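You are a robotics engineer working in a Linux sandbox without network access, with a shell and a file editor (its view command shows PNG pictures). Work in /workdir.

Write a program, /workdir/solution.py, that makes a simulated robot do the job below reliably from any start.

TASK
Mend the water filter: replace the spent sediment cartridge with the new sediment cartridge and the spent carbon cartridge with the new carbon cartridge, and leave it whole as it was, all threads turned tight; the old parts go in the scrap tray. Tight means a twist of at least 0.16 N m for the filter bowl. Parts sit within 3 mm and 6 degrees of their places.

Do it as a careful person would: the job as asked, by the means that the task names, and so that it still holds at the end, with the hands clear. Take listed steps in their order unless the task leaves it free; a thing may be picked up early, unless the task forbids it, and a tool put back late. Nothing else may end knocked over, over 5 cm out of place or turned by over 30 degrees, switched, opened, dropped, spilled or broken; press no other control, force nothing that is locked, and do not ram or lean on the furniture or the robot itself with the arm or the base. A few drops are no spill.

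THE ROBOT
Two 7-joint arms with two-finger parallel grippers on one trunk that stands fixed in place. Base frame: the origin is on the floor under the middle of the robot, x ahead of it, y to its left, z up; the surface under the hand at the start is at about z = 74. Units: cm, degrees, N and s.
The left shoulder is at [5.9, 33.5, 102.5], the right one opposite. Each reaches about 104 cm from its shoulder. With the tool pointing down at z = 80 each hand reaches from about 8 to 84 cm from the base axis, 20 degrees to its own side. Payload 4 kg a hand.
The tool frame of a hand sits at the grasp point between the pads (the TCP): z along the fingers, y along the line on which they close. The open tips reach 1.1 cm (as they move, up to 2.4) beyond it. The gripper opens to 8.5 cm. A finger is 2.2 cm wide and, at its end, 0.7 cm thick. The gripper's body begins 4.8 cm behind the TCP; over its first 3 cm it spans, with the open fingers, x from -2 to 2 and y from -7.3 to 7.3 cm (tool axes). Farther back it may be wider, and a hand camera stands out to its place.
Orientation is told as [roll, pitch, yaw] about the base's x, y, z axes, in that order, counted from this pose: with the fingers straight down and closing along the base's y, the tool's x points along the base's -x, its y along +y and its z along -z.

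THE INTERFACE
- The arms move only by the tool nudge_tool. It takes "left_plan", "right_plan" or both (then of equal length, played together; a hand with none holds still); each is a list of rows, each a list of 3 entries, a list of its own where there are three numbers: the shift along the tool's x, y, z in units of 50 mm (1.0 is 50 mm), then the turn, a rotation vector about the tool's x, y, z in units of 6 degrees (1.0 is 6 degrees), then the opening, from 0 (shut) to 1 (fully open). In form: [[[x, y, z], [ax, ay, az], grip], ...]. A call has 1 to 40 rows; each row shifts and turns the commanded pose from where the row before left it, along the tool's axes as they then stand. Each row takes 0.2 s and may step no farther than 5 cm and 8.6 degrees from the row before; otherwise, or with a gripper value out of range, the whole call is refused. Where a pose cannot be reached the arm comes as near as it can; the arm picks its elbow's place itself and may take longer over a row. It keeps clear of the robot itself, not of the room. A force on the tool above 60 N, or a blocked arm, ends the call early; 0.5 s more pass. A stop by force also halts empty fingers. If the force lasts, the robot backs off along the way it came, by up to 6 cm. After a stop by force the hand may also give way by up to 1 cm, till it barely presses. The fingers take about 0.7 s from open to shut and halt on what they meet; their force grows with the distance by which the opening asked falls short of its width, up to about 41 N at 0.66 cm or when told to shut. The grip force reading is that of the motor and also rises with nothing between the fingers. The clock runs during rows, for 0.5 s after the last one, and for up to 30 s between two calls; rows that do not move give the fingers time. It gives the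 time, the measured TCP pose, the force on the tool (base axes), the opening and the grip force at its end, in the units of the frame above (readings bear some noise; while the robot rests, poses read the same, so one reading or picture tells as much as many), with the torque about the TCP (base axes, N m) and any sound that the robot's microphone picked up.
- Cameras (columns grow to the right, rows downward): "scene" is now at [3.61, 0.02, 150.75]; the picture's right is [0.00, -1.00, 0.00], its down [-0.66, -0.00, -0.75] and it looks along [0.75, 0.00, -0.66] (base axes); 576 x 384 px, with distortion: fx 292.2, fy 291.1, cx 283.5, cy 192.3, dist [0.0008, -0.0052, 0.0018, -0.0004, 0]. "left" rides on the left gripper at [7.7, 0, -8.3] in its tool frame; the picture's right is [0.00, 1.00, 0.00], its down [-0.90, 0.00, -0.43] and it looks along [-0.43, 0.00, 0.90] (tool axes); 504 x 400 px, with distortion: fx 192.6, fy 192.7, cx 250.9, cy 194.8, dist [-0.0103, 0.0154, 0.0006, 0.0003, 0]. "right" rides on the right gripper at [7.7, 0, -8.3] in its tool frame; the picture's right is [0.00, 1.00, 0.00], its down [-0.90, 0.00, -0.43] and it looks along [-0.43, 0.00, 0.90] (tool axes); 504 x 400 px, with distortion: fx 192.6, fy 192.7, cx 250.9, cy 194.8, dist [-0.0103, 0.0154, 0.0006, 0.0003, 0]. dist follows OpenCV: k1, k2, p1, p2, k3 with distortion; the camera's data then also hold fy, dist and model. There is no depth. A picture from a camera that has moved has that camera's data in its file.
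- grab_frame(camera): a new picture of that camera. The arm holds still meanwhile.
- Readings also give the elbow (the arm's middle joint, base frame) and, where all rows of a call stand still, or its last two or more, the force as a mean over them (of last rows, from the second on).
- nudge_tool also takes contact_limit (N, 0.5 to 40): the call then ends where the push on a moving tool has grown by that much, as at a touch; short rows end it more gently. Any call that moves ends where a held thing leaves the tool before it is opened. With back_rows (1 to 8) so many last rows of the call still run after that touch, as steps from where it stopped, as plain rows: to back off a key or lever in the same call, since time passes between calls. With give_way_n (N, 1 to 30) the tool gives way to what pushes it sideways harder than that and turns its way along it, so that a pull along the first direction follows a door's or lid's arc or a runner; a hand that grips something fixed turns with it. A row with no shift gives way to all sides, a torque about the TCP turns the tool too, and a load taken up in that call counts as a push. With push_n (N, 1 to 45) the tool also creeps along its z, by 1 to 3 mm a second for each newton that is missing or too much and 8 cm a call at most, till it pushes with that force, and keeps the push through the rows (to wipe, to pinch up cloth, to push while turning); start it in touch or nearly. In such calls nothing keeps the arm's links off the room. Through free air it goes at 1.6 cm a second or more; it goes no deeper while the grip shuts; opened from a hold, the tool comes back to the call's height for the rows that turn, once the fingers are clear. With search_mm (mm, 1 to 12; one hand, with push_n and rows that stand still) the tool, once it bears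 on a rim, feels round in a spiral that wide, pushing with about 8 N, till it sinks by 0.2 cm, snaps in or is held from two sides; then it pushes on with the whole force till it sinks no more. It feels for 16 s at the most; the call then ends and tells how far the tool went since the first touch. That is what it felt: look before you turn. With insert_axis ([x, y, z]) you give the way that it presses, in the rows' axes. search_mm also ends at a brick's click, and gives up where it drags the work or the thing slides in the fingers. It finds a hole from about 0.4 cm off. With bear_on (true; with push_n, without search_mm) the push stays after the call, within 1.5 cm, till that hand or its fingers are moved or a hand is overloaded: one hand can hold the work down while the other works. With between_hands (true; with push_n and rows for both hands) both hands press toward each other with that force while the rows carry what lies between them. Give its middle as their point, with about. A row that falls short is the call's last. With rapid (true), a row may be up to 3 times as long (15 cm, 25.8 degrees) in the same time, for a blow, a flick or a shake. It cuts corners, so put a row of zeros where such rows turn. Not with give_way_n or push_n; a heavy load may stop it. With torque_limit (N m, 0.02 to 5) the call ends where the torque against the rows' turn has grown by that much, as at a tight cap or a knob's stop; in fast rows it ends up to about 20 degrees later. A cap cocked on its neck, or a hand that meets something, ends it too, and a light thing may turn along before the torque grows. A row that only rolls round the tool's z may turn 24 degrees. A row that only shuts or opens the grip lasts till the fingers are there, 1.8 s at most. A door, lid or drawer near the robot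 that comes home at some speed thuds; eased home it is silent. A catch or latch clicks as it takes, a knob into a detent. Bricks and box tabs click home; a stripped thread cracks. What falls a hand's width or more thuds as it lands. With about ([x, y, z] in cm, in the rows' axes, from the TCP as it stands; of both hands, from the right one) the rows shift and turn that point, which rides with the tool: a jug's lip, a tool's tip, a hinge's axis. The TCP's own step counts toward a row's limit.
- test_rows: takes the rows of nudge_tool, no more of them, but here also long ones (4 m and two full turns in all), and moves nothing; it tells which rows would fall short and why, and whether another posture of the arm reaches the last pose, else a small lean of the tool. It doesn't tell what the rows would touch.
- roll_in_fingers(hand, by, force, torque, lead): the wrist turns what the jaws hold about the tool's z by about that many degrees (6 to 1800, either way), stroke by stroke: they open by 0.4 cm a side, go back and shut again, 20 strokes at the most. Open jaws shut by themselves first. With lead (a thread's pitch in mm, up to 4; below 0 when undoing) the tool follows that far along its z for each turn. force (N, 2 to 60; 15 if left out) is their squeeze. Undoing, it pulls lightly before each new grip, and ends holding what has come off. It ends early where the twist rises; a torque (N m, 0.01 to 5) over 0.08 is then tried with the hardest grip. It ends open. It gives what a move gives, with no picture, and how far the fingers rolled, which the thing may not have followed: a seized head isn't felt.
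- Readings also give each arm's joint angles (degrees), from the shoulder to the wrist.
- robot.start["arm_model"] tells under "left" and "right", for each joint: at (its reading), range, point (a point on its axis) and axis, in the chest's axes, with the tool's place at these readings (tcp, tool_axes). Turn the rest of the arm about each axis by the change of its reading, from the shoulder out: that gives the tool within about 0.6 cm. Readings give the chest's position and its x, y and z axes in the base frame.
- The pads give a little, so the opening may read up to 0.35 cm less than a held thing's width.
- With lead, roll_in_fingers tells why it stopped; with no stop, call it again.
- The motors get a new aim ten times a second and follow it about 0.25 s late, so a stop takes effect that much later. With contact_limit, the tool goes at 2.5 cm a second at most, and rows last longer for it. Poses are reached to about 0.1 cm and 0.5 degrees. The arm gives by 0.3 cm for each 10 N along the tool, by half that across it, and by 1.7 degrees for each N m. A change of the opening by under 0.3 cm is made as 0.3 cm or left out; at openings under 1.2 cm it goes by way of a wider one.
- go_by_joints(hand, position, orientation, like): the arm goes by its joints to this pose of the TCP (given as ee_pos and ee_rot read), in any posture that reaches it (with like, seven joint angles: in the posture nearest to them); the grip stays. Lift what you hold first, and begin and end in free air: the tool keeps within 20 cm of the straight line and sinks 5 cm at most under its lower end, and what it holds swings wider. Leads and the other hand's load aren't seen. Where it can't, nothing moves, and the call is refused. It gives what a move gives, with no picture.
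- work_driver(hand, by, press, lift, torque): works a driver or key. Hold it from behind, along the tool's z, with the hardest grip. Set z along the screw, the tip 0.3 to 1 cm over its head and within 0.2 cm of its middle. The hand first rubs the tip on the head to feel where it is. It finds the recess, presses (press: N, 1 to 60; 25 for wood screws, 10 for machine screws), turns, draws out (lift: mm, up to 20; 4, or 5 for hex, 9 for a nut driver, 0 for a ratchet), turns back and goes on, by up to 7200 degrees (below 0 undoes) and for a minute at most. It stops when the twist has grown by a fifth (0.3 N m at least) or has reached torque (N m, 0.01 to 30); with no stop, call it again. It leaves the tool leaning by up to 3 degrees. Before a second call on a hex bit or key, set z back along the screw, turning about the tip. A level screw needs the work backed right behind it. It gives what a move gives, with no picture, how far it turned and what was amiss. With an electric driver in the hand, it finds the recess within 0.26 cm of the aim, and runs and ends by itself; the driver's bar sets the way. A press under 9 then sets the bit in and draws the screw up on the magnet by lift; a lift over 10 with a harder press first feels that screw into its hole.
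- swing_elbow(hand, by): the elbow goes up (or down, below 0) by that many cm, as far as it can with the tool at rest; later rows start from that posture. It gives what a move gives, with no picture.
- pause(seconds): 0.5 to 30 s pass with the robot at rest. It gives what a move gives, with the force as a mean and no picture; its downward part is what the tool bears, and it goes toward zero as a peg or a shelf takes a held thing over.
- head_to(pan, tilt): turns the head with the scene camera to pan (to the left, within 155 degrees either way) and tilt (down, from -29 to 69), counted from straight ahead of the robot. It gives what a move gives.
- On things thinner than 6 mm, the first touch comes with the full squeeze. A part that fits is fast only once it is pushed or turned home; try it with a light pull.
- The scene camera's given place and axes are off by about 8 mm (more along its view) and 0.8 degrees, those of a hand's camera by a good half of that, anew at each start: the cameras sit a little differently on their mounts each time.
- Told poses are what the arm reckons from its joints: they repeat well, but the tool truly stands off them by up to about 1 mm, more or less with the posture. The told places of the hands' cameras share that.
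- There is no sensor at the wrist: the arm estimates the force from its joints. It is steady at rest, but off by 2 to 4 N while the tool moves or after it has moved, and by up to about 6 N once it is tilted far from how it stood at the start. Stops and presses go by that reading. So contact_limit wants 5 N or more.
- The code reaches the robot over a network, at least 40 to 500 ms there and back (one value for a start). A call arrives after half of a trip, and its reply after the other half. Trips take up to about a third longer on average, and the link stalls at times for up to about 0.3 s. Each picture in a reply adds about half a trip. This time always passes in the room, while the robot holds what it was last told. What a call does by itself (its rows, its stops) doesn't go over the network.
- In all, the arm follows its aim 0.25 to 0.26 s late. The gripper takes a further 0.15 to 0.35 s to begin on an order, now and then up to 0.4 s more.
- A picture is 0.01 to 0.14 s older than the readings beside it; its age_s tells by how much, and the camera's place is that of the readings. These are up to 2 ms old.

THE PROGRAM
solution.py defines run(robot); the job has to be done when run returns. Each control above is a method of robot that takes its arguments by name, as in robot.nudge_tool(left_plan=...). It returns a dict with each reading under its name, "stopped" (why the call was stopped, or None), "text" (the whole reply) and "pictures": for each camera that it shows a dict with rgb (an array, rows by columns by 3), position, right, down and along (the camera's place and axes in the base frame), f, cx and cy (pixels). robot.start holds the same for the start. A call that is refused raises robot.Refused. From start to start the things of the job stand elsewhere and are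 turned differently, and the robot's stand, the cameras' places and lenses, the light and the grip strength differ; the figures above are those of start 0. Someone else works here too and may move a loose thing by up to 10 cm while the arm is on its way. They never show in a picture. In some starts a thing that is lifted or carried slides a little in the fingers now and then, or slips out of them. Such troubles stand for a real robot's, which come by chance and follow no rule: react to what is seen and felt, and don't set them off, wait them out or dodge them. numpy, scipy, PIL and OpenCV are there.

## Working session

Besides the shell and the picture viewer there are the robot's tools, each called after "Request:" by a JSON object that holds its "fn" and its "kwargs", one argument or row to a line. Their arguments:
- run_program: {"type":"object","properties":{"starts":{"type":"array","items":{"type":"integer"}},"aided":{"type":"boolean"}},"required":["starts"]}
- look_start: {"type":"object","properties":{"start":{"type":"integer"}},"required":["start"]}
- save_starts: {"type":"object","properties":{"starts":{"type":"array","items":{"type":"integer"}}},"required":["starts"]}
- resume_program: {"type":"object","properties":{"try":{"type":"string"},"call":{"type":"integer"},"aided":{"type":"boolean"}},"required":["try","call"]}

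Start 0 reads:
time_s: 0.0
left_ee_pos: [47.65, 26.16, 99.64]
left_ee_rot: [0.0, 0.0, 0.1]
left_force: [0.0, 0.0, 0.0]
left_ft_torque: [0.0, -0.02, 0.01]
left_grip_width: 8.53
left_finger_force: 0.1
left_joint angles: [-11.9, 20.8, -29.2, 93.3, 10.8, 68.7, 160.2]
left_elbow: [20.19, 36.6, 141.91]
right_ee_pos: [50.83, -19.25, 101.28]
right_ee_rot: [0.0, 0.0, 0.0]
right_force: [-0.2, -0.5, -0.2]
right_ft_torque: [0.06, -0.02, 0.0]
right_grip_width: 8.53
right_finger_force: 0.1
right_joint angles: [-13.4, 31.9, -50.9, 81.7, 24.8, 78.0, 141.7]
right_elbow: [27.0, -38.81, 138.51]
chest position: [0.02, 0.01, 102.48]
chest axes: [[1.0, 0.0, 0.0], [0.0, 1.0, 0.0], [0.0, 0.0, 1.0]]
head pan, tilt: [0.1, 41.2]
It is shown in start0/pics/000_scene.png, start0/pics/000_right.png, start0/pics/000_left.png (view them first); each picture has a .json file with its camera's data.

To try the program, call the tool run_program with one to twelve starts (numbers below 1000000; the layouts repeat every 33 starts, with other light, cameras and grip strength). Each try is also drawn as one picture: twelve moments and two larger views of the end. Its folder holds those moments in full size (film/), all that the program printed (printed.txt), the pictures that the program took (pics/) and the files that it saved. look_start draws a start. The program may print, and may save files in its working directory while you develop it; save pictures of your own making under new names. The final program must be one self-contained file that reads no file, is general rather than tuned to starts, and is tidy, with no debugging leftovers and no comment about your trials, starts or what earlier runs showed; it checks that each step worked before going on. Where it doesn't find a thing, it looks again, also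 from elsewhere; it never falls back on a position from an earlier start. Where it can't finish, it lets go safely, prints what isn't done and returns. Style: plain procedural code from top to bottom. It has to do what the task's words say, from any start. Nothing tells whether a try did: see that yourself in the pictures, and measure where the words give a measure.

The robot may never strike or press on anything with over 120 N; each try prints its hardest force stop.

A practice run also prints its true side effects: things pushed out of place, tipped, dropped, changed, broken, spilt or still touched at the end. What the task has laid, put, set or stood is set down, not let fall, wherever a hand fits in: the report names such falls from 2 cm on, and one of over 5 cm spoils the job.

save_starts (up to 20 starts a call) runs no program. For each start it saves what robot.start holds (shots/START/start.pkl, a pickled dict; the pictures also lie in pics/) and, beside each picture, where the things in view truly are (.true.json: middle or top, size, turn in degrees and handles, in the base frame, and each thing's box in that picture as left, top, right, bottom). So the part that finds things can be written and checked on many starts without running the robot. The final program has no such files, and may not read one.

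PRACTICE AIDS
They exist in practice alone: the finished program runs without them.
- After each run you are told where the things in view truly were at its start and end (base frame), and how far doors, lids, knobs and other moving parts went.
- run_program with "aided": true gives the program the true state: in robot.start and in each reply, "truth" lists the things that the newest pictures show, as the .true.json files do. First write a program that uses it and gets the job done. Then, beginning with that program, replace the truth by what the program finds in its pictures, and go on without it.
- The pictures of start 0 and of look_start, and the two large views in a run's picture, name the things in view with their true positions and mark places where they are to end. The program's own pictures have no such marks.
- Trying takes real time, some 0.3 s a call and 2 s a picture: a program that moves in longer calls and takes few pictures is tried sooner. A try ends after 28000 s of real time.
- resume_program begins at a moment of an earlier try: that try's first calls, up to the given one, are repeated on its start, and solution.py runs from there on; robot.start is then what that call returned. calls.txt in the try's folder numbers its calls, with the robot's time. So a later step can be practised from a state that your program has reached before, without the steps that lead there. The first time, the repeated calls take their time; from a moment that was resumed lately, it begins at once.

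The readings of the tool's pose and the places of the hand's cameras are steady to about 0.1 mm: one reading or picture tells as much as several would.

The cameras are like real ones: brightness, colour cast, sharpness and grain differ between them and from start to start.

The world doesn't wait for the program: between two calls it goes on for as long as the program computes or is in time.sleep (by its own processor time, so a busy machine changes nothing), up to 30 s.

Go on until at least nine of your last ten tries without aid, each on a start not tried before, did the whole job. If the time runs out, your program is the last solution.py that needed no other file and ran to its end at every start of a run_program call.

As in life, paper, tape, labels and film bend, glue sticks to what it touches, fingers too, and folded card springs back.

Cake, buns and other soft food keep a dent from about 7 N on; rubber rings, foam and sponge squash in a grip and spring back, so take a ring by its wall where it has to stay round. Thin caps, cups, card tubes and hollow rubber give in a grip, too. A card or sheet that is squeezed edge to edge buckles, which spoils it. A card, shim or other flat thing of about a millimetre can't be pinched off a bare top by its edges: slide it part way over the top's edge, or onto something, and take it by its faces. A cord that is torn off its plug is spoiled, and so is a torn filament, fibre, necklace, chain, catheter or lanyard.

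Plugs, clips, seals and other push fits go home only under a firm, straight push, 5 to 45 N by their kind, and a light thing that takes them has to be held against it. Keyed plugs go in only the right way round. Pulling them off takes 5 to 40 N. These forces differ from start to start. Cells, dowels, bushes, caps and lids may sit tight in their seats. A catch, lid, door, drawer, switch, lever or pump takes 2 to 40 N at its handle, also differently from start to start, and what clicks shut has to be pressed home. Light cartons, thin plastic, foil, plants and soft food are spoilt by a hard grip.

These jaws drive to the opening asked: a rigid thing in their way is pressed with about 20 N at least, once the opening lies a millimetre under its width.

```bash
cd /workdir; ls -laR . | head -50; cat start0/pics/*.json; nproc; free -g; python3 -V
```

```text
.:
total 16
drwxr-xr-x  4 agent agent 4096 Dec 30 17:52 .
drwxr-xr-x 22 root  root  4096 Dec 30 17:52 ..
drwxr-xr-x  2 agent agent 4096 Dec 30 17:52 pics
drwxr-xr-x  3 agent agent 4096 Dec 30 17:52 start0

./pics:
total 8
drwxr-xr-x 2 agent agent 4096 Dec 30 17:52 .
drwxr-xr-x 4 agent agent 4096 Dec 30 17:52 ..

./start0:
total 12
drwxr-xr-x 3 agent agent 4096 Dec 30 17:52 .
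drwxr-xr-x 4 agent agent 4096 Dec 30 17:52 ..
drwxr-xr-x 2 agent agent 4096 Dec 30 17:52 pics

./start0/pics:
total 820
drwxr-xr-x 2 agent agent   4096 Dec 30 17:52 .
drwxr-xr-x 3 agent agent   4096 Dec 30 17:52 ..
-rw-r--r-- 1 agent agent    271 Jan  1  1970 000_left.json
-rw-r--r-- 1 agent agent 234213 Jan  1  1970 000_left.png
-rw-r--r-- 1 agent agent    271 Jan  1  1970 000_right.json
-rw-r--r-- 1 agent agent 252732 Jan  1  1970 000_right.png
-rw-r--r-- 1 agent agent    270 Jan  1  1970 000_scene.json
-rw-r--r-- 1 agent agent 324982 Jan  1  1970 000_scene.png
{"position": [39.93, 26.13, 108.07], "right": [0.0005, 1.0, 0.0021], "down": [0.9027, -0.0014, 0.4303], "along": [0.4303, 0.0016, -0.9027], "f": 192.6, "cx": 250.9, "cy": 194.8, "fy": 192.7, "dist": [-0.0103, 0.0154, 0.0006, 0.0003, 0], "model": "radial", "age_s": 0.041}{"position": [43.18, -19.31, 109.56], "right": [0.0031, 1.0, 0.0017], "down": [0.9028, -0.0035, 0.4301], "along": [0.4301, 0.0001, -0.9028], "f": 192.6, "cx": 250.9, "cy": 194.8, "fy": 192.7, "dist": [-0.0103, 0.0154, 0.0006, 0.0003, 0], "model": "radial", "age_s": 0.04}{"position": [3.61, 0.02, 150.75], "right": [0.0018, -1.0, 0.0], "down": [-0.6583, -0.0012, -0.7528], "along": [0.7528, 0.0014, -0.6583], "f": 292.2, "cx": 283.5, "cy": 192.3, "fy": 291.1, "dist": [0.0008, -0.0052, 0.0018, -0.0004, 0], "model": "radial", "age_s": 0.044}2
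               total        used        free      shared  buff/cache   available
Mem:               3           0           3           0           0           3
Swap:              0           0           0
Python 3.13.15
```

View /workdir/start0/pics/000_scene.png

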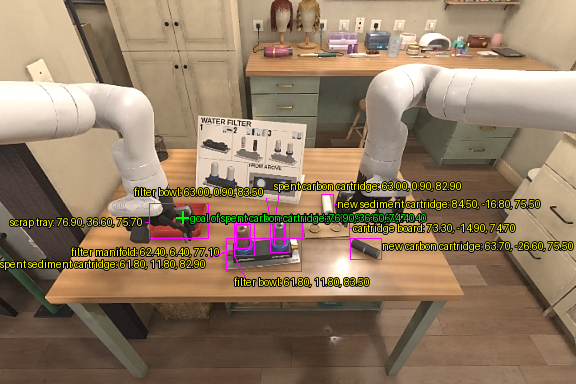

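View /workdir/start0/pics/000_right.png

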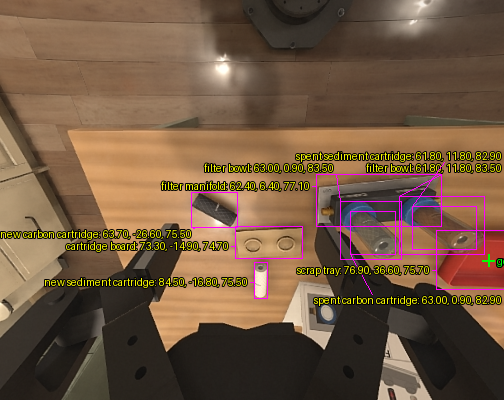

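View /workdir/start0/pics/000_left.png

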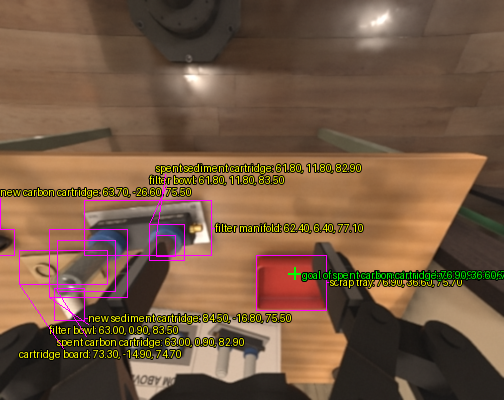

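Request:
{"fn": "save_starts", "kwargs": {
  "starts": [0,1,2,3,4,5,6,7,8,9,10,11,12,13,14,15,16,17,18,19]
}}

```text
shots/0: start.pkl, pics/000_scene.true.json, pics/000_right.true.json, pics/000_left.true.json
shots/1: start.pkl, pics/000_scene.true.json, pics/000_right.true.json, pics/000_left.true.json
shots/2: start.pkl, pics/000_scene.true.json, pics/000_right.true.json, pics/000_left.true.json
shots/3: start.pkl, pics/000_scene.true.json, pics/000_right.true.json, pics/000_left.true.json
shots/4: start.pkl, pics/000_scene.true.json, pics/000_right.true.json, pics/000_left.true.json
shots/5: start.pkl, pics/000_scene.true.json, pics/000_right.true.json, pics/000_left.true.json
shots/6: start.pkl, pics/000_scene.true.json, pics/000_right.true.json, pics/000_left.true.json
shots/7: start.pkl, pics/000_scene.true.json, pics/000_right.true.json, pics/000_left.true.json
shots/8: start.pkl, pics/000_scene.true.json, pics/000_right.true.json, pics/000_left.true.json
shots/9: start.pkl, pics/000_scene.true.json, pics/000_right.true.json, pics/000_left.true.json
shots/10: start.pkl, pics/000_scene.true.json, pics/000_right.true.json, pics/000_left.true.json
shots/11: start.pkl, pics/000_scene.true.json, pics/000_right.true.json, pics/000_left.true.json
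shots/12: start.pkl, pics/000_scene.true.json, pics/000_right.true.json, pics/000_left.true.json
shots/13: start.pkl, pics/000_scene.true.json, pics/000_right.true.json, pics/000_left.true.json
shots/14: start.pkl, pics/000_scene.true.json, pics/000_right.true.json, pics/000_left.true.json
shots/15: start.pkl, pics/000_scene.true.json, pics/000_right.true.json, pics/000_left.true.json
shots/16: start.pkl, pics/000_scene.true.json, pics/000_right.true.json, pics/000_left.true.json
shots/17: start.pkl, pics/000_scene.true.json, pics/000_right.true.json, pics/000_left.true.json
shots/18: start.pkl, pics/000_scene.true.json, pics/000_right.true.json, pics/000_left.true.json
shots/19: start.pkl, pics/000_scene.true.json, pics/000_right.true.json, pics/000_left.true.json
```

```bash
cd /workdir; ls shots shots/0 shots/0/pics; cat shots/0/pics/*scene*.true.json
```

```text
shots:
0
1
10
11
12
13
14
15
16
17
18
19
2
3
4
5
6
7
8
9

shots/0:
pics
start.pkl

shots/0/pics:
000_left.json
000_left.png
000_left.true.json
000_right.json
000_right.png
000_right.true.json
000_scene.json
000_scene.png
000_scene.true.json
{"time_s": 0.0, "things": [{"name": "filter manifold", "centre": [62.4, 6.4, 77.1], "size": [23.0, 9.6, 6.2], "yaw": -84.0, "tilt": 0, "foot_top_z": [74.0, 80.2], "box": [226, 238, 301, 271]}, {"name": "new sediment cartridge", "centre": [84.5, -16.8, 75.5], "size": [3.1, 2.9, 9.0], "yaw": -90.0, "tilt": 90, "foot_top_z": [73.4, 77.6], "box": [321, 194, 333, 216]}, {"name": "new carbon cartridge", "centre": [63.7, -26.6, 75.5], "size": [3.1, 2.9, 9.0], "yaw": -35.0, "tilt": 90, "foot_top_z": [73.5, 77.4], "box": [350, 238, 381, 259]}, {"name": "filter bowl", "centre": [61.8, 11.8, 83.5], "size": [5.7, 5.7, 9.8], "yaw": -84.0, "tilt": 0, "foot_top_z": [78.6, 88.3], "box":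 [234, 222, 254, 255]}, {"name": "filter bowl", "centre": [63.0, 0.9, 83.5], "size": [5.7, 5.7, 9.8], "yaw": -84.0, "tilt": 0, "foot_top_z": [78.6, 88.3], "box": [270, 219, 289, 252]}, {"name": "spent sediment cartridge", "centre": [61.8, 11.8, 82.9], "size": [3.1, 2.9, 9.0], "yaw": -84.0, "tilt": 0, "foot_top_z": [78.4, 87.4], "box": [236, 224, 250, 248]}, {"name": "spent carbon cartridge", "centre": [63.0, 0.9, 82.9], "size": [3.1, 2.9, 9.0], "yaw": -84.0, "tilt": 0, "foot_top_z": [78.4, 87.4], "box": [274, 221, 284, 245]}, {"name": "scrap", "top": [76.9, 36.6, 74.4], "size": [16.4, 13.4], "yaw": -90.0}, {"name": "cartridge board", "centre": [73.3, -14.9, 74.7], "size": [15.0, 8.0, 1.4], "yaw": -86.0, "tilt": 0, "foot_top_z": [74.0, 75.4], "box": [302, 219, 349, 239]}, {"name": "scrap tray", "centre": [76.9, 36.6, 75.7], "size": [17.0, 14.0, 3.5], "yaw": -90.0, "tilt": 0, "foot_top_z": [74.0, 77.5], "box": [149, 203, 208, 238]}]}
```

Request:
{"fn": "save_starts", "kwargs": {
  "starts": [20,21,22,23,24,25,26,27,28,29,30,31,32]
}}

```text
shots/20: start.pkl, pics/000_scene.true.json, pics/000_right.true.json, pics/000_left.true.json
shots/21: start.pkl, pics/000_scene.true.json, pics/000_right.true.json, pics/000_left.true.json
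shots/22: start.pkl, pics/000_scene.true.json, pics/000_right.true.json, pics/000_left.true.json
shots/23: start.pkl, pics/000_scene.true.json, pics/000_right.true.json, pics/000_left.true.json
shots/24: start.pkl, pics/000_scene.true.json, pics/000_right.true.json, pics/000_left.true.json
shots/25: start.pkl, pics/000_scene.true.json, pics/000_right.true.json, pics/000_left.true.json
shots/26: start.pkl, pics/000_scene.true.json, pics/000_right.true.json, pics/000_left.true.json
shots/27: start.pkl, pics/000_scene.true.json, pics/000_right.true.json, pics/000_left.true.json
shots/28: start.pkl, pics/000_scene.true.json, pics/000_right.true.json, pics/000_left.true.json
shots/29: start.pkl, pics/000_scene.true.json, pics/000_right.true.json, pics/000_left.true.json
shots/30: start.pkl, pics/000_scene.true.json, pics/000_right.true.json, pics/000_left.true.json
shots/31: start.pkl, pics/000_scene.true.json, pics/000_right.true.json, pics/000_left.true.json
shots/32: start.pkl, pics/000_scene.true.json, pics/000_right.true.json, pics/000_left.true.json
```

```bash
cd /workdir; cat > show_truth.py <<'E'
import json,pickle,glob,os
for s in range(33):
    if not os.path.exists(f'shots/{s}'): continue
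    seen={}
    for c in ['scene','left','right']:
        t=json.load(open(f'shots/{s}/pics/000_{c}.true.json'))
        for th in t['things']:
            seen[(th['name'],tuple(th.get('centre',th.get('top'))))]=th
    print('---',s)
    for k in sorted(seen):
        th=seen[k]
        if th['name']=='scrap': continue
        print('  ',th['name'],k[1],th['size'],th['yaw'],th.get('tilt'),th.get('foot_top_z'))
E
python3 show_truth.py | head -130
python3 -c "
import pickle
d=pickle.load(open('shots/0/start.pkl','rb'))
for k,v in d.items():
    if k=='pictures':
        for c in v: print(c,{a:(b if a!='rgb' else b.shape) for a,b in v[c].items()})
    else: print(k,':',v)
"
```

```text
--- 0
   cartridge board (73.3, -14.9, 74.7) [15.0, 8.0, 1.4] -86.0 0 [74.0, 75.4]
   filter bowl (61.8, 11.8, 83.5) [5.7, 5.7, 9.8] -84.0 0 [78.6, 88.3]
   filter bowl (63.0, 0.9, 83.5) [5.7, 5.7, 9.8] -84.0 0 [78.6, 88.3]
   filter manifold (62.4, 6.4, 77.1) [23.0, 9.6, 6.2] -84.0 0 [74.0, 80.2]
   new carbon cartridge (63.7, -26.6, 75.5) [3.1, 2.9, 9.0] -35.0 90 [73.5, 77.4]
   new sediment cartridge (84.5, -16.8, 75.5) [3.1, 2.9, 9.0] -90.0 90 [73.4, 77.6]
   scrap tray (76.9, 36.6, 75.7) [17.0, 14.0, 3.5] -90.0 0 [74.0, 77.5]
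   spent carbon cartridge (63.0, 0.9, 82.9) [3.1, 2.9, 9.0] -84.0 0 [78.4, 87.4]
   spent sediment cartridge (61.8, 11.8, 82.9) [3.1, 2.9, 9.0] -84.0 0 [78.4, 87.4]
--- 1
   cartridge board (62.0, -26.0, 74.7) [15.0, 8.0, 1.4] -98.0 0 [74.0, 75.4]
   filter bowl (59.0, -6.0, 83.5) [5.7, 5.7, 9.8] -106.0 0 [78.6, 88.3]
   filter bowl (62.1, 4.6, 83.5) [5.7, 5.7, 9.8] -106.0 0 [78.6, 88.3]
   filter manifold (60.5, -0.7, 77.1) [23.0, 9.6, 6.2] -106.0 0 [74.0, 80.2]
   new carbon cartridge (64.9, -28.8, 79.3) [3.1, 2.9, 9.0] -120.0 0 [74.8, 83.8]
   new sediment cartridge (51.7, -30.8, 75.5) [3.1, 2.9, 9.0] 86.0 90 [74.0, 76.9]
   scrap tray (70.1, 31.4, 75.7) [17.0, 14.0, 3.5] -103.0 0 [74.0, 77.5]
   spent carbon cartridge (59.0, -6.0, 82.9) [3.1, 2.9, 9.0] -106.0 0 [78.4, 87.4]
   spent sediment cartridge (62.1, 4.6, 82.9) [3.1, 2.9, 9.0] -106.0 0 [78.4, 87.4]
   water filter leaflet (88.8, -11.3, 87.3) [42.0, 19.3, 26.5] -76.0 0 [74.0, 100.5]
--- 2
   cartridge board (66.4, -21.4, 74.7) [15.0, 8.0, 1.4] -83.0 0 [74.0, 75.4]
   filter bowl (61.6, -2.9, 83.5) [5.7, 5.7, 9.8] -102.0 0 [78.6, 88.3]
   filter bowl (63.8, 7.9, 83.5) [5.7, 5.7, 9.8] -102.0 0 [78.6, 88.3]
   filter manifold (62.7, 2.5, 77.1) [23.0, 9.6, 6.2] -102.0 0 [74.0, 80.2]
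   new carbon cartridge (63.4, -23.2, 79.3) [3.1, 2.9, 9.0] 179.0 0 [74.8, 83.8]
   new sediment cartridge (57.8, -29.1, 78.5) [3.1, 2.9, 9.0] 51.0 0 [74.0, 83.0]
   scrap tray (70.0, 33.7, 75.7) [17.0, 14.0, 3.5] -83.0 0 [74.0, 77.5]
   spent carbon cartridge (61.6, -2.9, 82.9) [3.1, 2.9, 9.0] -102.0 0 [78.4, 87.4]
   spent sediment cartridge (63.8, 7.9, 82.9) [3.1, 2.9, 9.0] -102.0 0 [78.4, 87.4]
--- 3
   cartridge board (68.0, -31.0, 74.7) [15.0, 8.0, 1.4] -90.0 0 [74.0, 75.4]
   filter bowl (58.8, -10.0, 83.5) [5.7, 5.7, 9.8] -102.0 0 [78.6, 88.3]
   filter bowl (61.2, 0.8, 83.5) [5.7, 5.7, 9.8] -102.0 0 [78.6, 88.3]
   filter manifold (60.0, -4.6, 77.1) [23.0, 9.6, 6.2] -102.0 0 [74.0, 80.2]
   new carbon cartridge (76.5, -26.7, 75.5) [3.1, 2.9, 9.0] 93.0 90 [74.0, 76.9]
   new sediment cartridge (64.5, -29.6, 79.3) [3.1, 2.9, 9.0] 172.0 0 [74.8, 83.8]
   scrap tray (72.2, 24.4, 75.7) [17.0, 14.0, 3.5] -60.0 0 [74.0, 77.5]
   spent carbon cartridge (58.8, -10.0, 82.9) [3.1, 2.9, 9.0] -102.0 0 [78.4, 87.4]
   spent sediment cartridge (61.2, 0.8, 82.9) [3.1, 2.9, 9.0] -102.0 0 [78.4, 87.4]
--- 4
   cartridge board (66.1, -20.0, 74.7) [15.0, 8.0, 1.4] -78.0 0 [74.0, 75.4]
   filter bowl (53.5, 9.4, 83.5) [5.7, 5.7, 9.8] -84.0 0 [78.6, 88.3]
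   filter bowl (54.5, -1.5, 83.5) [5.7, 5.7, 9.8] -84.0 0 [78.6, 88.3]
   filter manifold (54.0, 3.9, 77.1) [23.0, 9.6, 6.2] -84.0 0 [74.0, 80.2]
   new carbon cartridge (68.2, -29.3, 78.5) [3.1, 2.9, 9.0] 147.0 0 [74.0, 83.0]
   new sediment cartridge (58.9, -31.9, 75.5) [3.1, 2.9, 9.0] 129.0 90 [73.4, 77.6]
   spent carbon cartridge (54.5, -1.5, 82.9) [3.1, 2.9, 9.0] -84.0 0 [78.4, 87.4]
   spent sediment cartridge (53.5, 9.4, 82.9) [3.1, 2.9, 9.0] -84.0 0 [78.4, 87.4]
--- 5
   filter bowl (62.1, 3.2, 83.5) [5.7, 5.7, 9.8] -71.0 0 [78.6, 88.3]
   filter bowl (65.6, -7.2, 83.5) [5.7, 5.7, 9.8] -71.0 0 [78.6, 88.3]
   filter manifold (63.9, -2.0, 77.1) [23.0, 9.6, 6.2] -71.0 0 [74.0, 80.2]
   new carbon cartridge (62.3, -23.7, 75.5) [3.1, 2.9, 9.0] 97.0 90 [74.0, 76.9]
   new sediment cartridge (79.9, -6.7, 75.5) [3.1, 2.9, 9.0] -73.0 90 [73.4, 77.6]
   spent carbon cartridge (65.6, -7.2, 82.9) [3.1, 2.9, 9.0] -71.0 0 [78.4, 87.4]
   spent sediment cartridge (62.1, 3.2, 82.9) [3.1, 2.9, 9.0] -71.0 0 [78.4, 87.4]
--- 6
   cartridge board (61.2, -30.4, 74.7) [15.0, 8.0, 1.4] -79.0 0 [74.0, 75.4]
   filter bowl (59.6, -9.9, 83.5) [5.7, 5.7, 9.8] -93.0 0 [78.6, 88.3]
   filter bowl (60.1, 1.1, 83.5) [5.7, 5.7, 9.8] -93.0 0 [78.6, 88.3]
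   filter manifold (59.8, -4.4, 77.1) [23.0, 9.6, 6.2] -93.0 0 [74.0, 80.2]
   new carbon cartridge (69.3, -24.6, 78.5) [3.1, 2.9, 9.0] 9.0 0 [74.0, 83.0]
   new sediment cartridge (58.4, -33.2, 79.3) [3.1, 2.9, 9.0] 73.0 0 [74.8, 83.8]
   scrap tray (69.6, 26.2, 75.7) [17.0, 14.0, 3.5] -92.0 0 [74.0, 77.5]
   spent carbon cartridge (59.6, -9.9, 82.9) [3.1, 2.9, 9.0] -93.0 0 [78.4, 87.4]
   spent sediment cartridge (60.1, 1.1, 82.9) [3.1, 2.9, 9.0] -93.0 0 [78.4, 87.4]
--- 7
   cartridge board (63.0, -16.0, 74.7) [15.0, 8.0, 1.4] -90.0 0 [74.0, 75.4]
   filter bowl (53.7, 5.1, 83.5) [5.7, 5.7, 9.8] -104.0 0 [78.6, 88.3]
   filter bowl (56.4, 15.8, 83.5) [5.7, 5.7, 9.8] -104.0 0 [78.6, 88.3]
   filter manifold (55.1, 10.5, 77.1) [23.0, 9.6, 6.2] -104.0 0 [74.0, 80.2]
   new carbon cartridge (56.0, -29.1, 75.5) [3.1, 2.9, 9.0] -9.0 90 [73.4, 77.6]
   new sediment cartridge (53.2, -11.8, 75.5) [3.1, 2.9, 9.0] -93.0 90 [73.5, 77.4]
   spent carbon cartridge (53.7, 5.1, 82.9) [3.1, 2.9, 9.0] -104.0 0 [78.4, 87.4]
   spent sediment cartridge (56.4, 15.8, 82.9) [3.1, 2.9, 9.0] -104.0 0 [78.4, 87.4]
--- 8
   cartridge board (70.9, -26.7, 74.7) [15.0, 8.0, 1.4] -89.0 0 [74.0, 75.4]
   filter bowl (64.5, 1.2, 83.5) [5.7, 5.7, 9.8] -66.0 0 [78.6, 88.3]
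   filter bowl (68.9, -8.8, 83.5) [5.7, 5.7, 9.8] -66.0 0 [78.6, 88.3]
   filter manifold (66.7, -3.8, 77.1) [23.0, 9.6, 6.2] -66.0 0 [74.0, 80.2]
   new carbon cartridge (70.1, -26.8, 79.3) [3.1, 2.9, 9.0] -1.0 0 [74.8, 83.8]
   new sediment cartridge (60.8, -22.8, 75.5) [3.1, 2.9, 9.0] 94.0 90 [74.0, 76.9]
   spent carbon cartridge (68.9, -8.8, 82.9) [3.1, 2.9, 9.0] -66.0 0 [78.4, 87.4]
   spent sediment cartridge (64.5, 1.2, 82.9) [3.1, 2.9, 9.0] -66.0 0 [78.4, 87.4]
--- 9
   cartridge board (63.7, -16.7, 74.7) [15.0, 8.0, 1.4] -85.0 0 [74.0, 75.4]
   filter bowl (55.3, 1.6, 83.5) [5.7, 5.7, 9.8] -116.0 0 [78.6, 88.3]
   filter bowl (60.2, 11.5, 83.5) [5.7, 5.7, 9.8] -116.0 0 [78.6, 88.3]
   filter manifold (57.8, 6.5, 77.1) [23.0, 9.6, 6.2] -116.0 0 [74.0, 80.2]
   new carbon cartridge (65.6, -30.2, 75.5) [3.1, 2.9, 9.0] 5.0 90 [73.5, 77.4]
   new sediment cartridge (71.9, -10.9, 75.5) [3.1, 2.9, 9.0] -74.0 90 [73.4, 77.6]
   scrap tray (69.0, 38.5, 75.7) [17.0, 14.0, 3.5] -65.0 0 [74.0, 77.5]
   spent carbon cartridge (55.3, 1.6, 82.9) [3.1, 2.9, 9.0] -116.0 0 [78.4, 87.4]
   spent sediment cartridge (60.2, 11.5, 82.9) [3.1, 2.9, 9.0] -116.0 0 [78.4, 87.4]
   water filter leaflet (88.1, -2.2, 87.3) [42.0, 19.3, 26.5] -99.0 0 [74.0, 100.5]
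--- 10
   cartridge board (63.0, -36.0, 74.7) [15.0, 8.0, 1.4] -90.0 0 [74.0, 75.4]
   filter bowl (55.2, -17.4, 83.5) [5.7, 5.7, 9.8] -121.0 0 [78.6, 88.3]
   filter bowl (60.9, -8.0, 83.5) [5.7, 5.7, 9.8] -121.0 0 [78.6, 88.3]
   filter manifold (58.0, -12.7, 77.1) [23.0, 9.6, 6.2] -121.0 0 [74.0, 80.2]
   new carbon cartridge (72.0, -38.1, 75.5) [3.1, 2.9, 9.0] 93.0 90 [73.5, 77.4]
   new sediment cartridge (53.4, -30.3, 75.5) [3.1, 2.9, 9.0] -90.0 90 [73.4, 77.6]
   scrap tray (67.0, 18.4, 75.7) [17.0, 14.0, 3.5] -91.0 0 [74.0, 77.5]
   spent carbon cartridge (55.2, -17.4, 82.9) [3.1, 2.9, 9.0] -121.0 0 [78.4, 87.4]
   spent sediment cartridge (60.9, -8.0, 82.9) [3.1, 2.9, 9.0] -121.0 0 [78.4, 87.4]
--- 11
   cartridge board (61.9, -25.5, 74.7) [15.0, 8.0, 1.4] -94.0 0 [74.0, 75.4]
   filter bowl (57.0, -1.5, 83.5) [5.7, 5.7, 9.8] -95.0 0 [78.6, 88.3]
   filter bowl (58.1, 9.5, 83.5) [5.7, 5.7, 9.8] -95.0 0 [78.6, 88.3]
   filter manifold (57.6, 4.0, 77.1) [23.0, 9.6, 6.2] -95.0 0 [74.0, 80.2]
   new carbon cartridge (56.4, -39.1, 75.5) [3.1, 2.9, 9.0] -11.0 90 [73.4, 77.6]
   new sediment cartridge (66.8, -11.4, 75.5) [3.1, 2.9, 9.0] 170.0 90 [74.0, 76.9]
   scrap tray (66.8, 31.1, 75.7) [17.0, 14.0, 3.5] -84.0 0 [74.0, 77.5]
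   spent carbon cartridge (57.0, -1.5, 82.9) [3.1, 2.9, 9.0] -95.0 0 [78.4, 87.4]
   spent sediment cartridge (58.1, 9.5, 82.9) [3.1, 2.9, 9.0] -95.0 0 [78.4, 87.4]
--- 12
   cartridge board (63.7, -25.7, 74.7) [15.0, 8.0, 1.4] -87.0 0 [74.0, 75.4]
   filter bowl (60.5, 5.7, 83.5) [5.7, 5.7, 9.8] -59.0 0 [78.6, 88.3]
   filter bowl (66.2, -3.6, 83.5) [5.7, 5.7, 9.8] -59.0 0 [78.6, 88.3]
   filter manifold (63.4, 1.1, 77.1) [23.0, 9.6, 6.2] -59.0 0 [74.0, 80.2]
   new carbon cartridge (73.9, -23.4, 75.5) [3.1, 2.9, 9.0] -91.0 90 [74.0, 76.9]
   new sediment cartridge (60.5, -19.1, 79.3) [3.1, 2.9, 9.0] 31.0 0 [74.8, 83.8]
   scrap tray (67.0, 26.1, 75.7) [17.0, 14.0, 3.5] -96.0 0 [74.0, 77.5]
   spent carbon cartridge (66.2, -3.6, 82.9) [3.1, 2.9, 9.0] -59.0 0 [78.4, 87.4]
   spent sediment cartridge (60.5, 5.7, 82.9) [3.1, 2.9, 9.0] -59.0 0 [78.4, 87.4]
   water filter leaflet (88.4, 5.3, 87.3) [42.0, 19.3, 26.5] -92.0 0 [74.0, 100.5]
--- 13
   cartridge board (62.7, -25.7, 74.7) [15.0, 8.0, 1.4] -104.0 0 [74.0, 75.4]
stopped : None
text : time_s: 0.0
left_ee_pos: [47.65, 26.16, 99.64]
left_ee_rot: [0.0, 0.0, 0.1]
left_force: [0.0, 0.0, 0.0]
left_ft_torque: [0.0, -0.02, 0.01]
left_grip_width: 8.53
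left_finger_force: 0.1
left_joint angles: [-11.9, 20.8, -29.2, 93.3, 10.8, 68.7, 160.2]
left_elbow: [20.19, 36.6, 141.91]
right_ee_pos: [50.83, -19.25, 101.28]
right_ee_rot: [0.0, 0.0, 0.0]
right_force: [-0.2, -0.5, -0.2]
right_ft_torque: [0.06, -0.02, 0.0]
right_grip_width: 8.53
right_finger_force: 0.1
right_joint angles: [-13.4, 31.9, -50.9, 81.7, 24.8, 78.0, 141.7]
right_elbow: [27.0, -38.81, 138.51]
chest position: [0.02, 0.01, 102.48]
chest axes: [[1.0, 0.0, 0.0], [0.0, 1.0, 0.0], [0.0, 0.0, 1.0]]
head pan, tilt: [0.1, 41.2]
time_s : 0.0
left_ee_pos : [47.65, 26.16, 99.64]
left_ee_rot : [0.0, 0.0, 0.1]
left_force : [0.0, 0.0, 0.0]
left_ft_torque : [0.0, -0.02, 0.01]
left_grip_width : 8.53
left_finger_force : 0.1
left_joint angles : [-11.9, 20.8, -29.2, 93.3, 10.8, 68.7, 160.2]
left_elbow : [20.19, 36.6, 141.91]
right_ee_pos : [50.83, -19.25, 101.28]
right_ee_rot : [0.0, 0.0, 0.0]
right_force : [-0.2, -0.5, -0.2]
right_ft_torque : [0.06, -0.02, 0.0]
right_grip_width : 8.53
right_finger_force : 0.1
right_joint angles : [-13.4, 31.9, -50.9, 81.7, 24.8, 78.0, 141.7]
right_elbow : [27.0, -38.81, 138.51]
chest position : [0.02, 0.01, 102.48]
chest axes : [[1.0, 0.0, 0.0], [0.0, 1.0, 0.0], [0.0, 0.0, 1.0]]
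head pan, tilt : [0.1, 41.2]
scene {'position': array([3.6100e+00, 2.0000e-02, 1.5075e+02]), 'right': array([ 0.0018, -1.    ,  0.    ]), 'down': array([-0.6583, -0.0012, -0.7528]), 'along': array([ 0.7528,  0.0014, -0.6583]), 'f': 292.2, 'cx': 283.5, 'cy': 192.3, 'fy': 291.1, 'dist': array([ 0.0008, -0.0052,  0.0018, -0.0004,  0.    ]), 'model': 'radial', 'age_s': 0.044, 'rgb': (384, 576, 3)}
right {'position': array([ 43.18, -19.31, 109.56]), 'right': array([0.0031, 1.    , 0.0017]), 'down': array([ 0.9028, -0.0035,  0.4301]), 'along': array([ 4.301e-01,  1.000e-04, -9.028e-01]), 'f': 192.6, 'cx': 250.9, 'cy': 194.8, 'fy': 192.7, 'dist': array([-0.0103,  0.0154,  0.0006,  0.0003,  0.    ]), 'model': 'radial', 'age_s': 0.04, 'rgb': (400, 504, 3)}
left {'position': array([ 39.93,  26.13, 108.07]), 'right': array([5.0e-04, 1.0e+00, 2.1e-03]), 'down': array([ 0.9027, -0.0014,  0.4303]), 'along': array([ 0.4303,  0.0016, -0.9027]), 'f': 192.6, 'cx': 250.9, 'cy': 194.8, 'fy': 192.7, 'dist': array([-0.0103,  0.0154,  0.0006,  0.0003,  0.    ]), 'model': 'radial', 'age_s': 0.041, 'rgb': (400, 504, 3)}
arm_model : {'left': {'at': [-11.86, 20.84, -29.19, 93.26, 10.78, 68.7, 160.23], 'range': [[-175.0, 175.0], [-126.0, 126.0], [-175.0, 175.0], [2.0, 145.0], [-175.0, 175.0], [-117.0, 117.0], [-175.0, 175.0]], 'point': [[6.0, 33.0, -12.84], [5.89, 33.53, 0.0], [13.08, 35.69, 19.66], [20.24, 36.62, 39.43], [38.36, 29.49, 31.97], [47.65, 26.15, 28.13], [47.64, 26.15, 11.38]], 'axis': [[0.0, 0.0, -1.0], [-0.2055, 0.9787, 0.0], [0.3482, 0.0731, 0.9346], [0.2667, 0.948, -0.1735], [0.8774, -0.3133, -0.3632], [0.3366, 0.9416, 0.0008], [0.0002, 0.0008, -1.0]], 'slides': [False, False, False, False, False, False, False], 'tcp': [47.65, 26.16, -2.82], 'tool_axes': [[-1.0, -0.0017, -0.0002],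 [-0.0017, 1.0, 0.0008], [0.0002, 0.0008, -1.0]]}, 'right': {'at': [-13.41, 31.86, -50.86, 81.71, 24.75, 78.03, 141.7], 'range': [[-175.0, 175.0], [-126.0, 126.0], [-175.0, 175.0], [2.0, 145.0], [-175.0, 175.0], [-117.0, 117.0], [-175.0, 175.0]], 'point': [[6.0, -33.0, -12.84], [5.88, -33.52, 0.0], [16.53, -36.72, 17.87], [27.02, -38.8, 36.0], [42.71, -25.69, 31.94], [50.83, -19.25, 29.74], [50.83, -19.24, 13.0]], 'axis': [[0.0, 0.0, 1.0], [0.2319, 0.9727, 0.0], [-0.5134, 0.1224, -0.8494], [-0.4944, 0.7668, 0.4094], [-0.7681, -0.6059, 0.2072], [-0.6194, 0.7851, -0.0002], [-0.0002, 0.0001, 1.0]], 'slides': [False, False, False, False, False, False, False], 'tcp': [50.83, -19.24, -1.21], 'tool_axes': [[-1.0, 0.0004, -0.0002], [0.0004, 1.0, -0.0001], [0.0002, -0.0001, -1.0]]}}
```

```bash
cd /workdir; cat > show_truth.py <<'E'
import json,pickle,glob,os
import numpy as np
for s in range(33):
    seen={}
    for c in ['scene','left','right']:
        t=json.load(open(f'shots/{s}/pics/000_{c}.true.json'))
        for th in t['things']:
            seen[th['name']]=th
    def f(n):
        if n not in seen: return '-'
        t=seen[n]; c=t['centre']
        return f"{c[0]:.0f},{c[1]:.0f},{c[2]:.1f} y{t['yaw']:.0f}"+(' L' if t.get('tilt')==90 else '')
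    d=pickle.load(open(f'shots/{s}/start.pkl','rb'))
    print(s,'M',f('filter manifold'),'| B',f('cartridge board'),'| S',f('new sediment cartridge'),'| C',f('new carbon cartridge'),'| T',f('scrap tray'),'| Lf',f('water filter leaflet'), [k for k in seen if k not in ('filter manifold','cartridge board','new sediment cartridge','new carbon cartridge','scrap tray','water filter leaflet','scrap','filter bowl','spent carbon cartridge','spent sediment cartridge')])
E
python3 show_truth.py
python3 - <<'E'
import pickle,cv2,numpy as np
ims=[]
for s in range(12):
    d=pickle.load(open(f'/workdir/shots/{s}/start.pkl','rb'))
    im=d['pictures']['scene']['rgb'][...,::-1].copy()
    cv2.putText(im,str(s),(5,25),0,0.8,(0,255,255),2)
    ims.append(im)
cv2.imwrite('/workdir/m1.png',np.vstack([np.hstack(ims[i*3:i*3+3]) for i in range(4)]))
d=pickle.load(open(f'/workdir/shots/0/start.pkl','rb'))
im=d['pictures']['scene']['rgb'][...,::-1]
cv2.imwrite('/workdir/z.png',cv2.resize(im[100:290,130:400],None,fx=5,fy=5,interpolation=cv2.INTER_CUBIC))
E
```

```text
0 M 62,6,77.1 y-84 | B 73,-15,74.7 y-86 | S 84,-17,75.5 y-90 L | C 64,-27,75.5 y-35 L | T 77,37,75.7 y-90 | Lf - []
1 M 60,-1,77.1 y-106 | B 62,-26,74.7 y-98 | S 52,-31,75.5 y86 L | C 65,-29,79.3 y-120 | T 70,31,75.7 y-103 | Lf 89,-11,87.3 y-76 []
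2 M 63,2,77.1 y-102 | B 66,-21,74.7 y-83 | S 58,-29,78.5 y51 | C 63,-23,79.3 y179 | T 70,34,75.7 y-83 | Lf - []
3 M 60,-5,77.1 y-102 | B 68,-31,74.7 y-90 | S 64,-30,79.3 y172 | C 76,-27,75.5 y93 L | T 72,24,75.7 y-60 | Lf - []
4 M 54,4,77.1 y-84 | B 66,-20,74.7 y-78 | S 59,-32,75.5 y129 L | C 68,-29,78.5 y147 | T - | Lf - []
5 M 64,-2,77.1 y-71 | B - | S 80,-7,75.5 y-73 L | C 62,-24,75.5 y97 L | T - | Lf - []
6 M 60,-4,77.1 y-93 | B 61,-30,74.7 y-79 | S 58,-33,79.3 y73 | C 69,-25,78.5 y9 | T 70,26,75.7 y-92 | Lf - []
7 M 55,10,77.1 y-104 | B 63,-16,74.7 y-90 | S 53,-12,75.5 y-93 L | C 56,-29,75.5 y-9 L | T - | Lf - []
8 M 67,-4,77.1 y-66 | B 71,-27,74.7 y-89 | S 61,-23,75.5 y94 L | C 70,-27,79.3 y-1 | T - | Lf - []
9 M 58,6,77.1 y-116 | B 64,-17,74.7 y-85 | S 72,-11,75.5 y-74 L | C 66,-30,75.5 y5 L | T 69,38,75.7 y-65 | Lf 88,-2,87.3 y-99 []
10 M 58,-13,77.1 y-121 | B 63,-36,74.7 y-90 | S 53,-30,75.5 y-90 L | C 72,-38,75.5 y93 L | T 67,18,75.7 y-91 | Lf - []
11 M 58,4,77.1 y-95 | B 62,-26,74.7 y-94 | S 67,-11,75.5 y170 L | C 56,-39,75.5 y-11 L | T 67,31,75.7 y-84 | Lf - []
12 M 63,1,77.1 y-59 | B 64,-26,74.7 y-87 | S 60,-19,79.3 y31 | C 74,-23,75.5 y-91 L | T 67,26,75.7 y-96 | Lf 88,5,87.3 y-92 []
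13 M 55,-2,77.1 y-52 | B 63,-26,74.7 y-104 | S 60,-39,75.5 y169 L | C 58,-18,78.5 y57 | T 67,27,75.7 y-90 | Lf - []
14 M 60,-2,77.1 y-54 | B 66,-26,74.7 y-88 | S 69,-26,79.3 y-13 | C 63,-33,79.3 y75 | T 74,28,75.7 y-94 | Lf - []
15 M 53,8,77.1 y-71 | B 58,-21,74.7 y-90 | S 62,-8,75.5 y173 L | C 61,-28,79.3 y14 | T 65,36,75.7 y-87 | Lf 82,1,87.3 y-94 []
16 M 65,10,77.1 y-25 | B 75,-16,74.7 y-105 | S 74,-10,79.3 y-110 | C 81,-28,75.5 y32 L | T - | Lf - []
17 M 65,4,77.1 y-105 | B 67,-27,74.7 y-85 | S 62,-14,75.5 y4 L | C 77,-31,75.5 y-89 L | T 74,31,75.7 y-64 | Lf - []
18 M 65,-9,77.1 y-127 | B 74,-35,74.7 y-87 | S 70,-45,78.5 y-25 | C 83,-40,75.5 y-84 L | T 77,17,75.7 y-90 | Lf - []
19 M 54,4,77.1 y-126 | B 57,-24,74.7 y-89 | S 60,-20,79.3 y-75 | C 54,-28,79.3 y134 | T 67,29,75.7 y-96 | Lf 82,-7,87.3 y-98 []
20 M 55,6,77.1 y-91 | B 58,-20,74.7 y-95 | S 61,-20,79.3 y-27 | C 55,-24,79.3 y141 | T 67,33,75.7 y-107 | Lf - []
21 M 61,4,77.1 y-106 | B - | S 70,-26,79.3 y112 | C 59,-32,75.5 y90 L | T - | Lf - []
22 M 61,-1,77.1 y-56 | B 69,-30,74.7 y-85 | S 73,-18,75.5 y-18 L | C 60,-28,75.5 y-85 L | T - | Lf - []
23 M 68,15,77.1 y-41 | B 72,-15,74.7 y-99 | S 77,-10,79.3 y93 | C 67,-28,75.5 y169 L | T - | Lf - []
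24 M 48,-10,77.1 y-127 | B 58,-36,74.7 y-89 | S 48,-35,75.5 y-76 L | C 69,-28,75.5 y96 L | T 63,18,75.7 y-98 | Lf - []
25 M 65,-7,77.1 y-93 | B 71,-31,74.7 y-77 | S 70,-27,79.3 y-77 | C 65,-42,75.5 y-48 L | T 72,27,75.7 y-117 | Lf - []
26 M 59,-9,77.1 y-106 | B 59,-31,74.7 y-97 | S 56,-26,79.3 y-130 | C 68,-39,75.5 y84 L | T 63,26,75.7 y-69 | Lf 84,-13,87.3 y-91 []
27 M 54,-10,77.1 y-91 | B 58,-36,74.7 y-90 | S 68,-36,75.5 y92 L | C 62,-43,79.3 y173 | T 62,17,75.7 y-90 | Lf 82,-8,87.3 y-89 []
28 M 55,-7,77.1 y-77 | B 57,-32,74.7 y-81 | S 56,-20,77.4 y172 | C 67,-36,75.5 y99 L | T 69,24,75.7 y-114 | Lf - []
29 M 49,1,77.1 y-73 | B 58,-26,74.7 y-83 | S 54,-22,79.3 y44 | C 66,-24,75.5 y107 L | T 64,29,75.7 y-88 | Lf 82,-5,87.3 y-83 []
30 M 55,5,77.1 y-127 | B 60,-21,74.7 y-83 | S 64,-21,79.3 y97 | C 60,-34,75.5 y12 L | T 68,33,75.7 y-90 | Lf - []
31 M 56,5,77.1 y-92 | B 63,-20,74.7 y-84 | S 68,-13,78.5 y168 | C 63,-24,79.3 y-84 | T 67,31,75.7 y-57 | Lf 88,-7,87.3 y-88 []
32 M 68,-1,77.1 y-65 | B - | S 83,-33,75.5 y-90 L | C 77,-45,75.5 y3 L | T 80,24,75.7 y-98 | Lf - []
```

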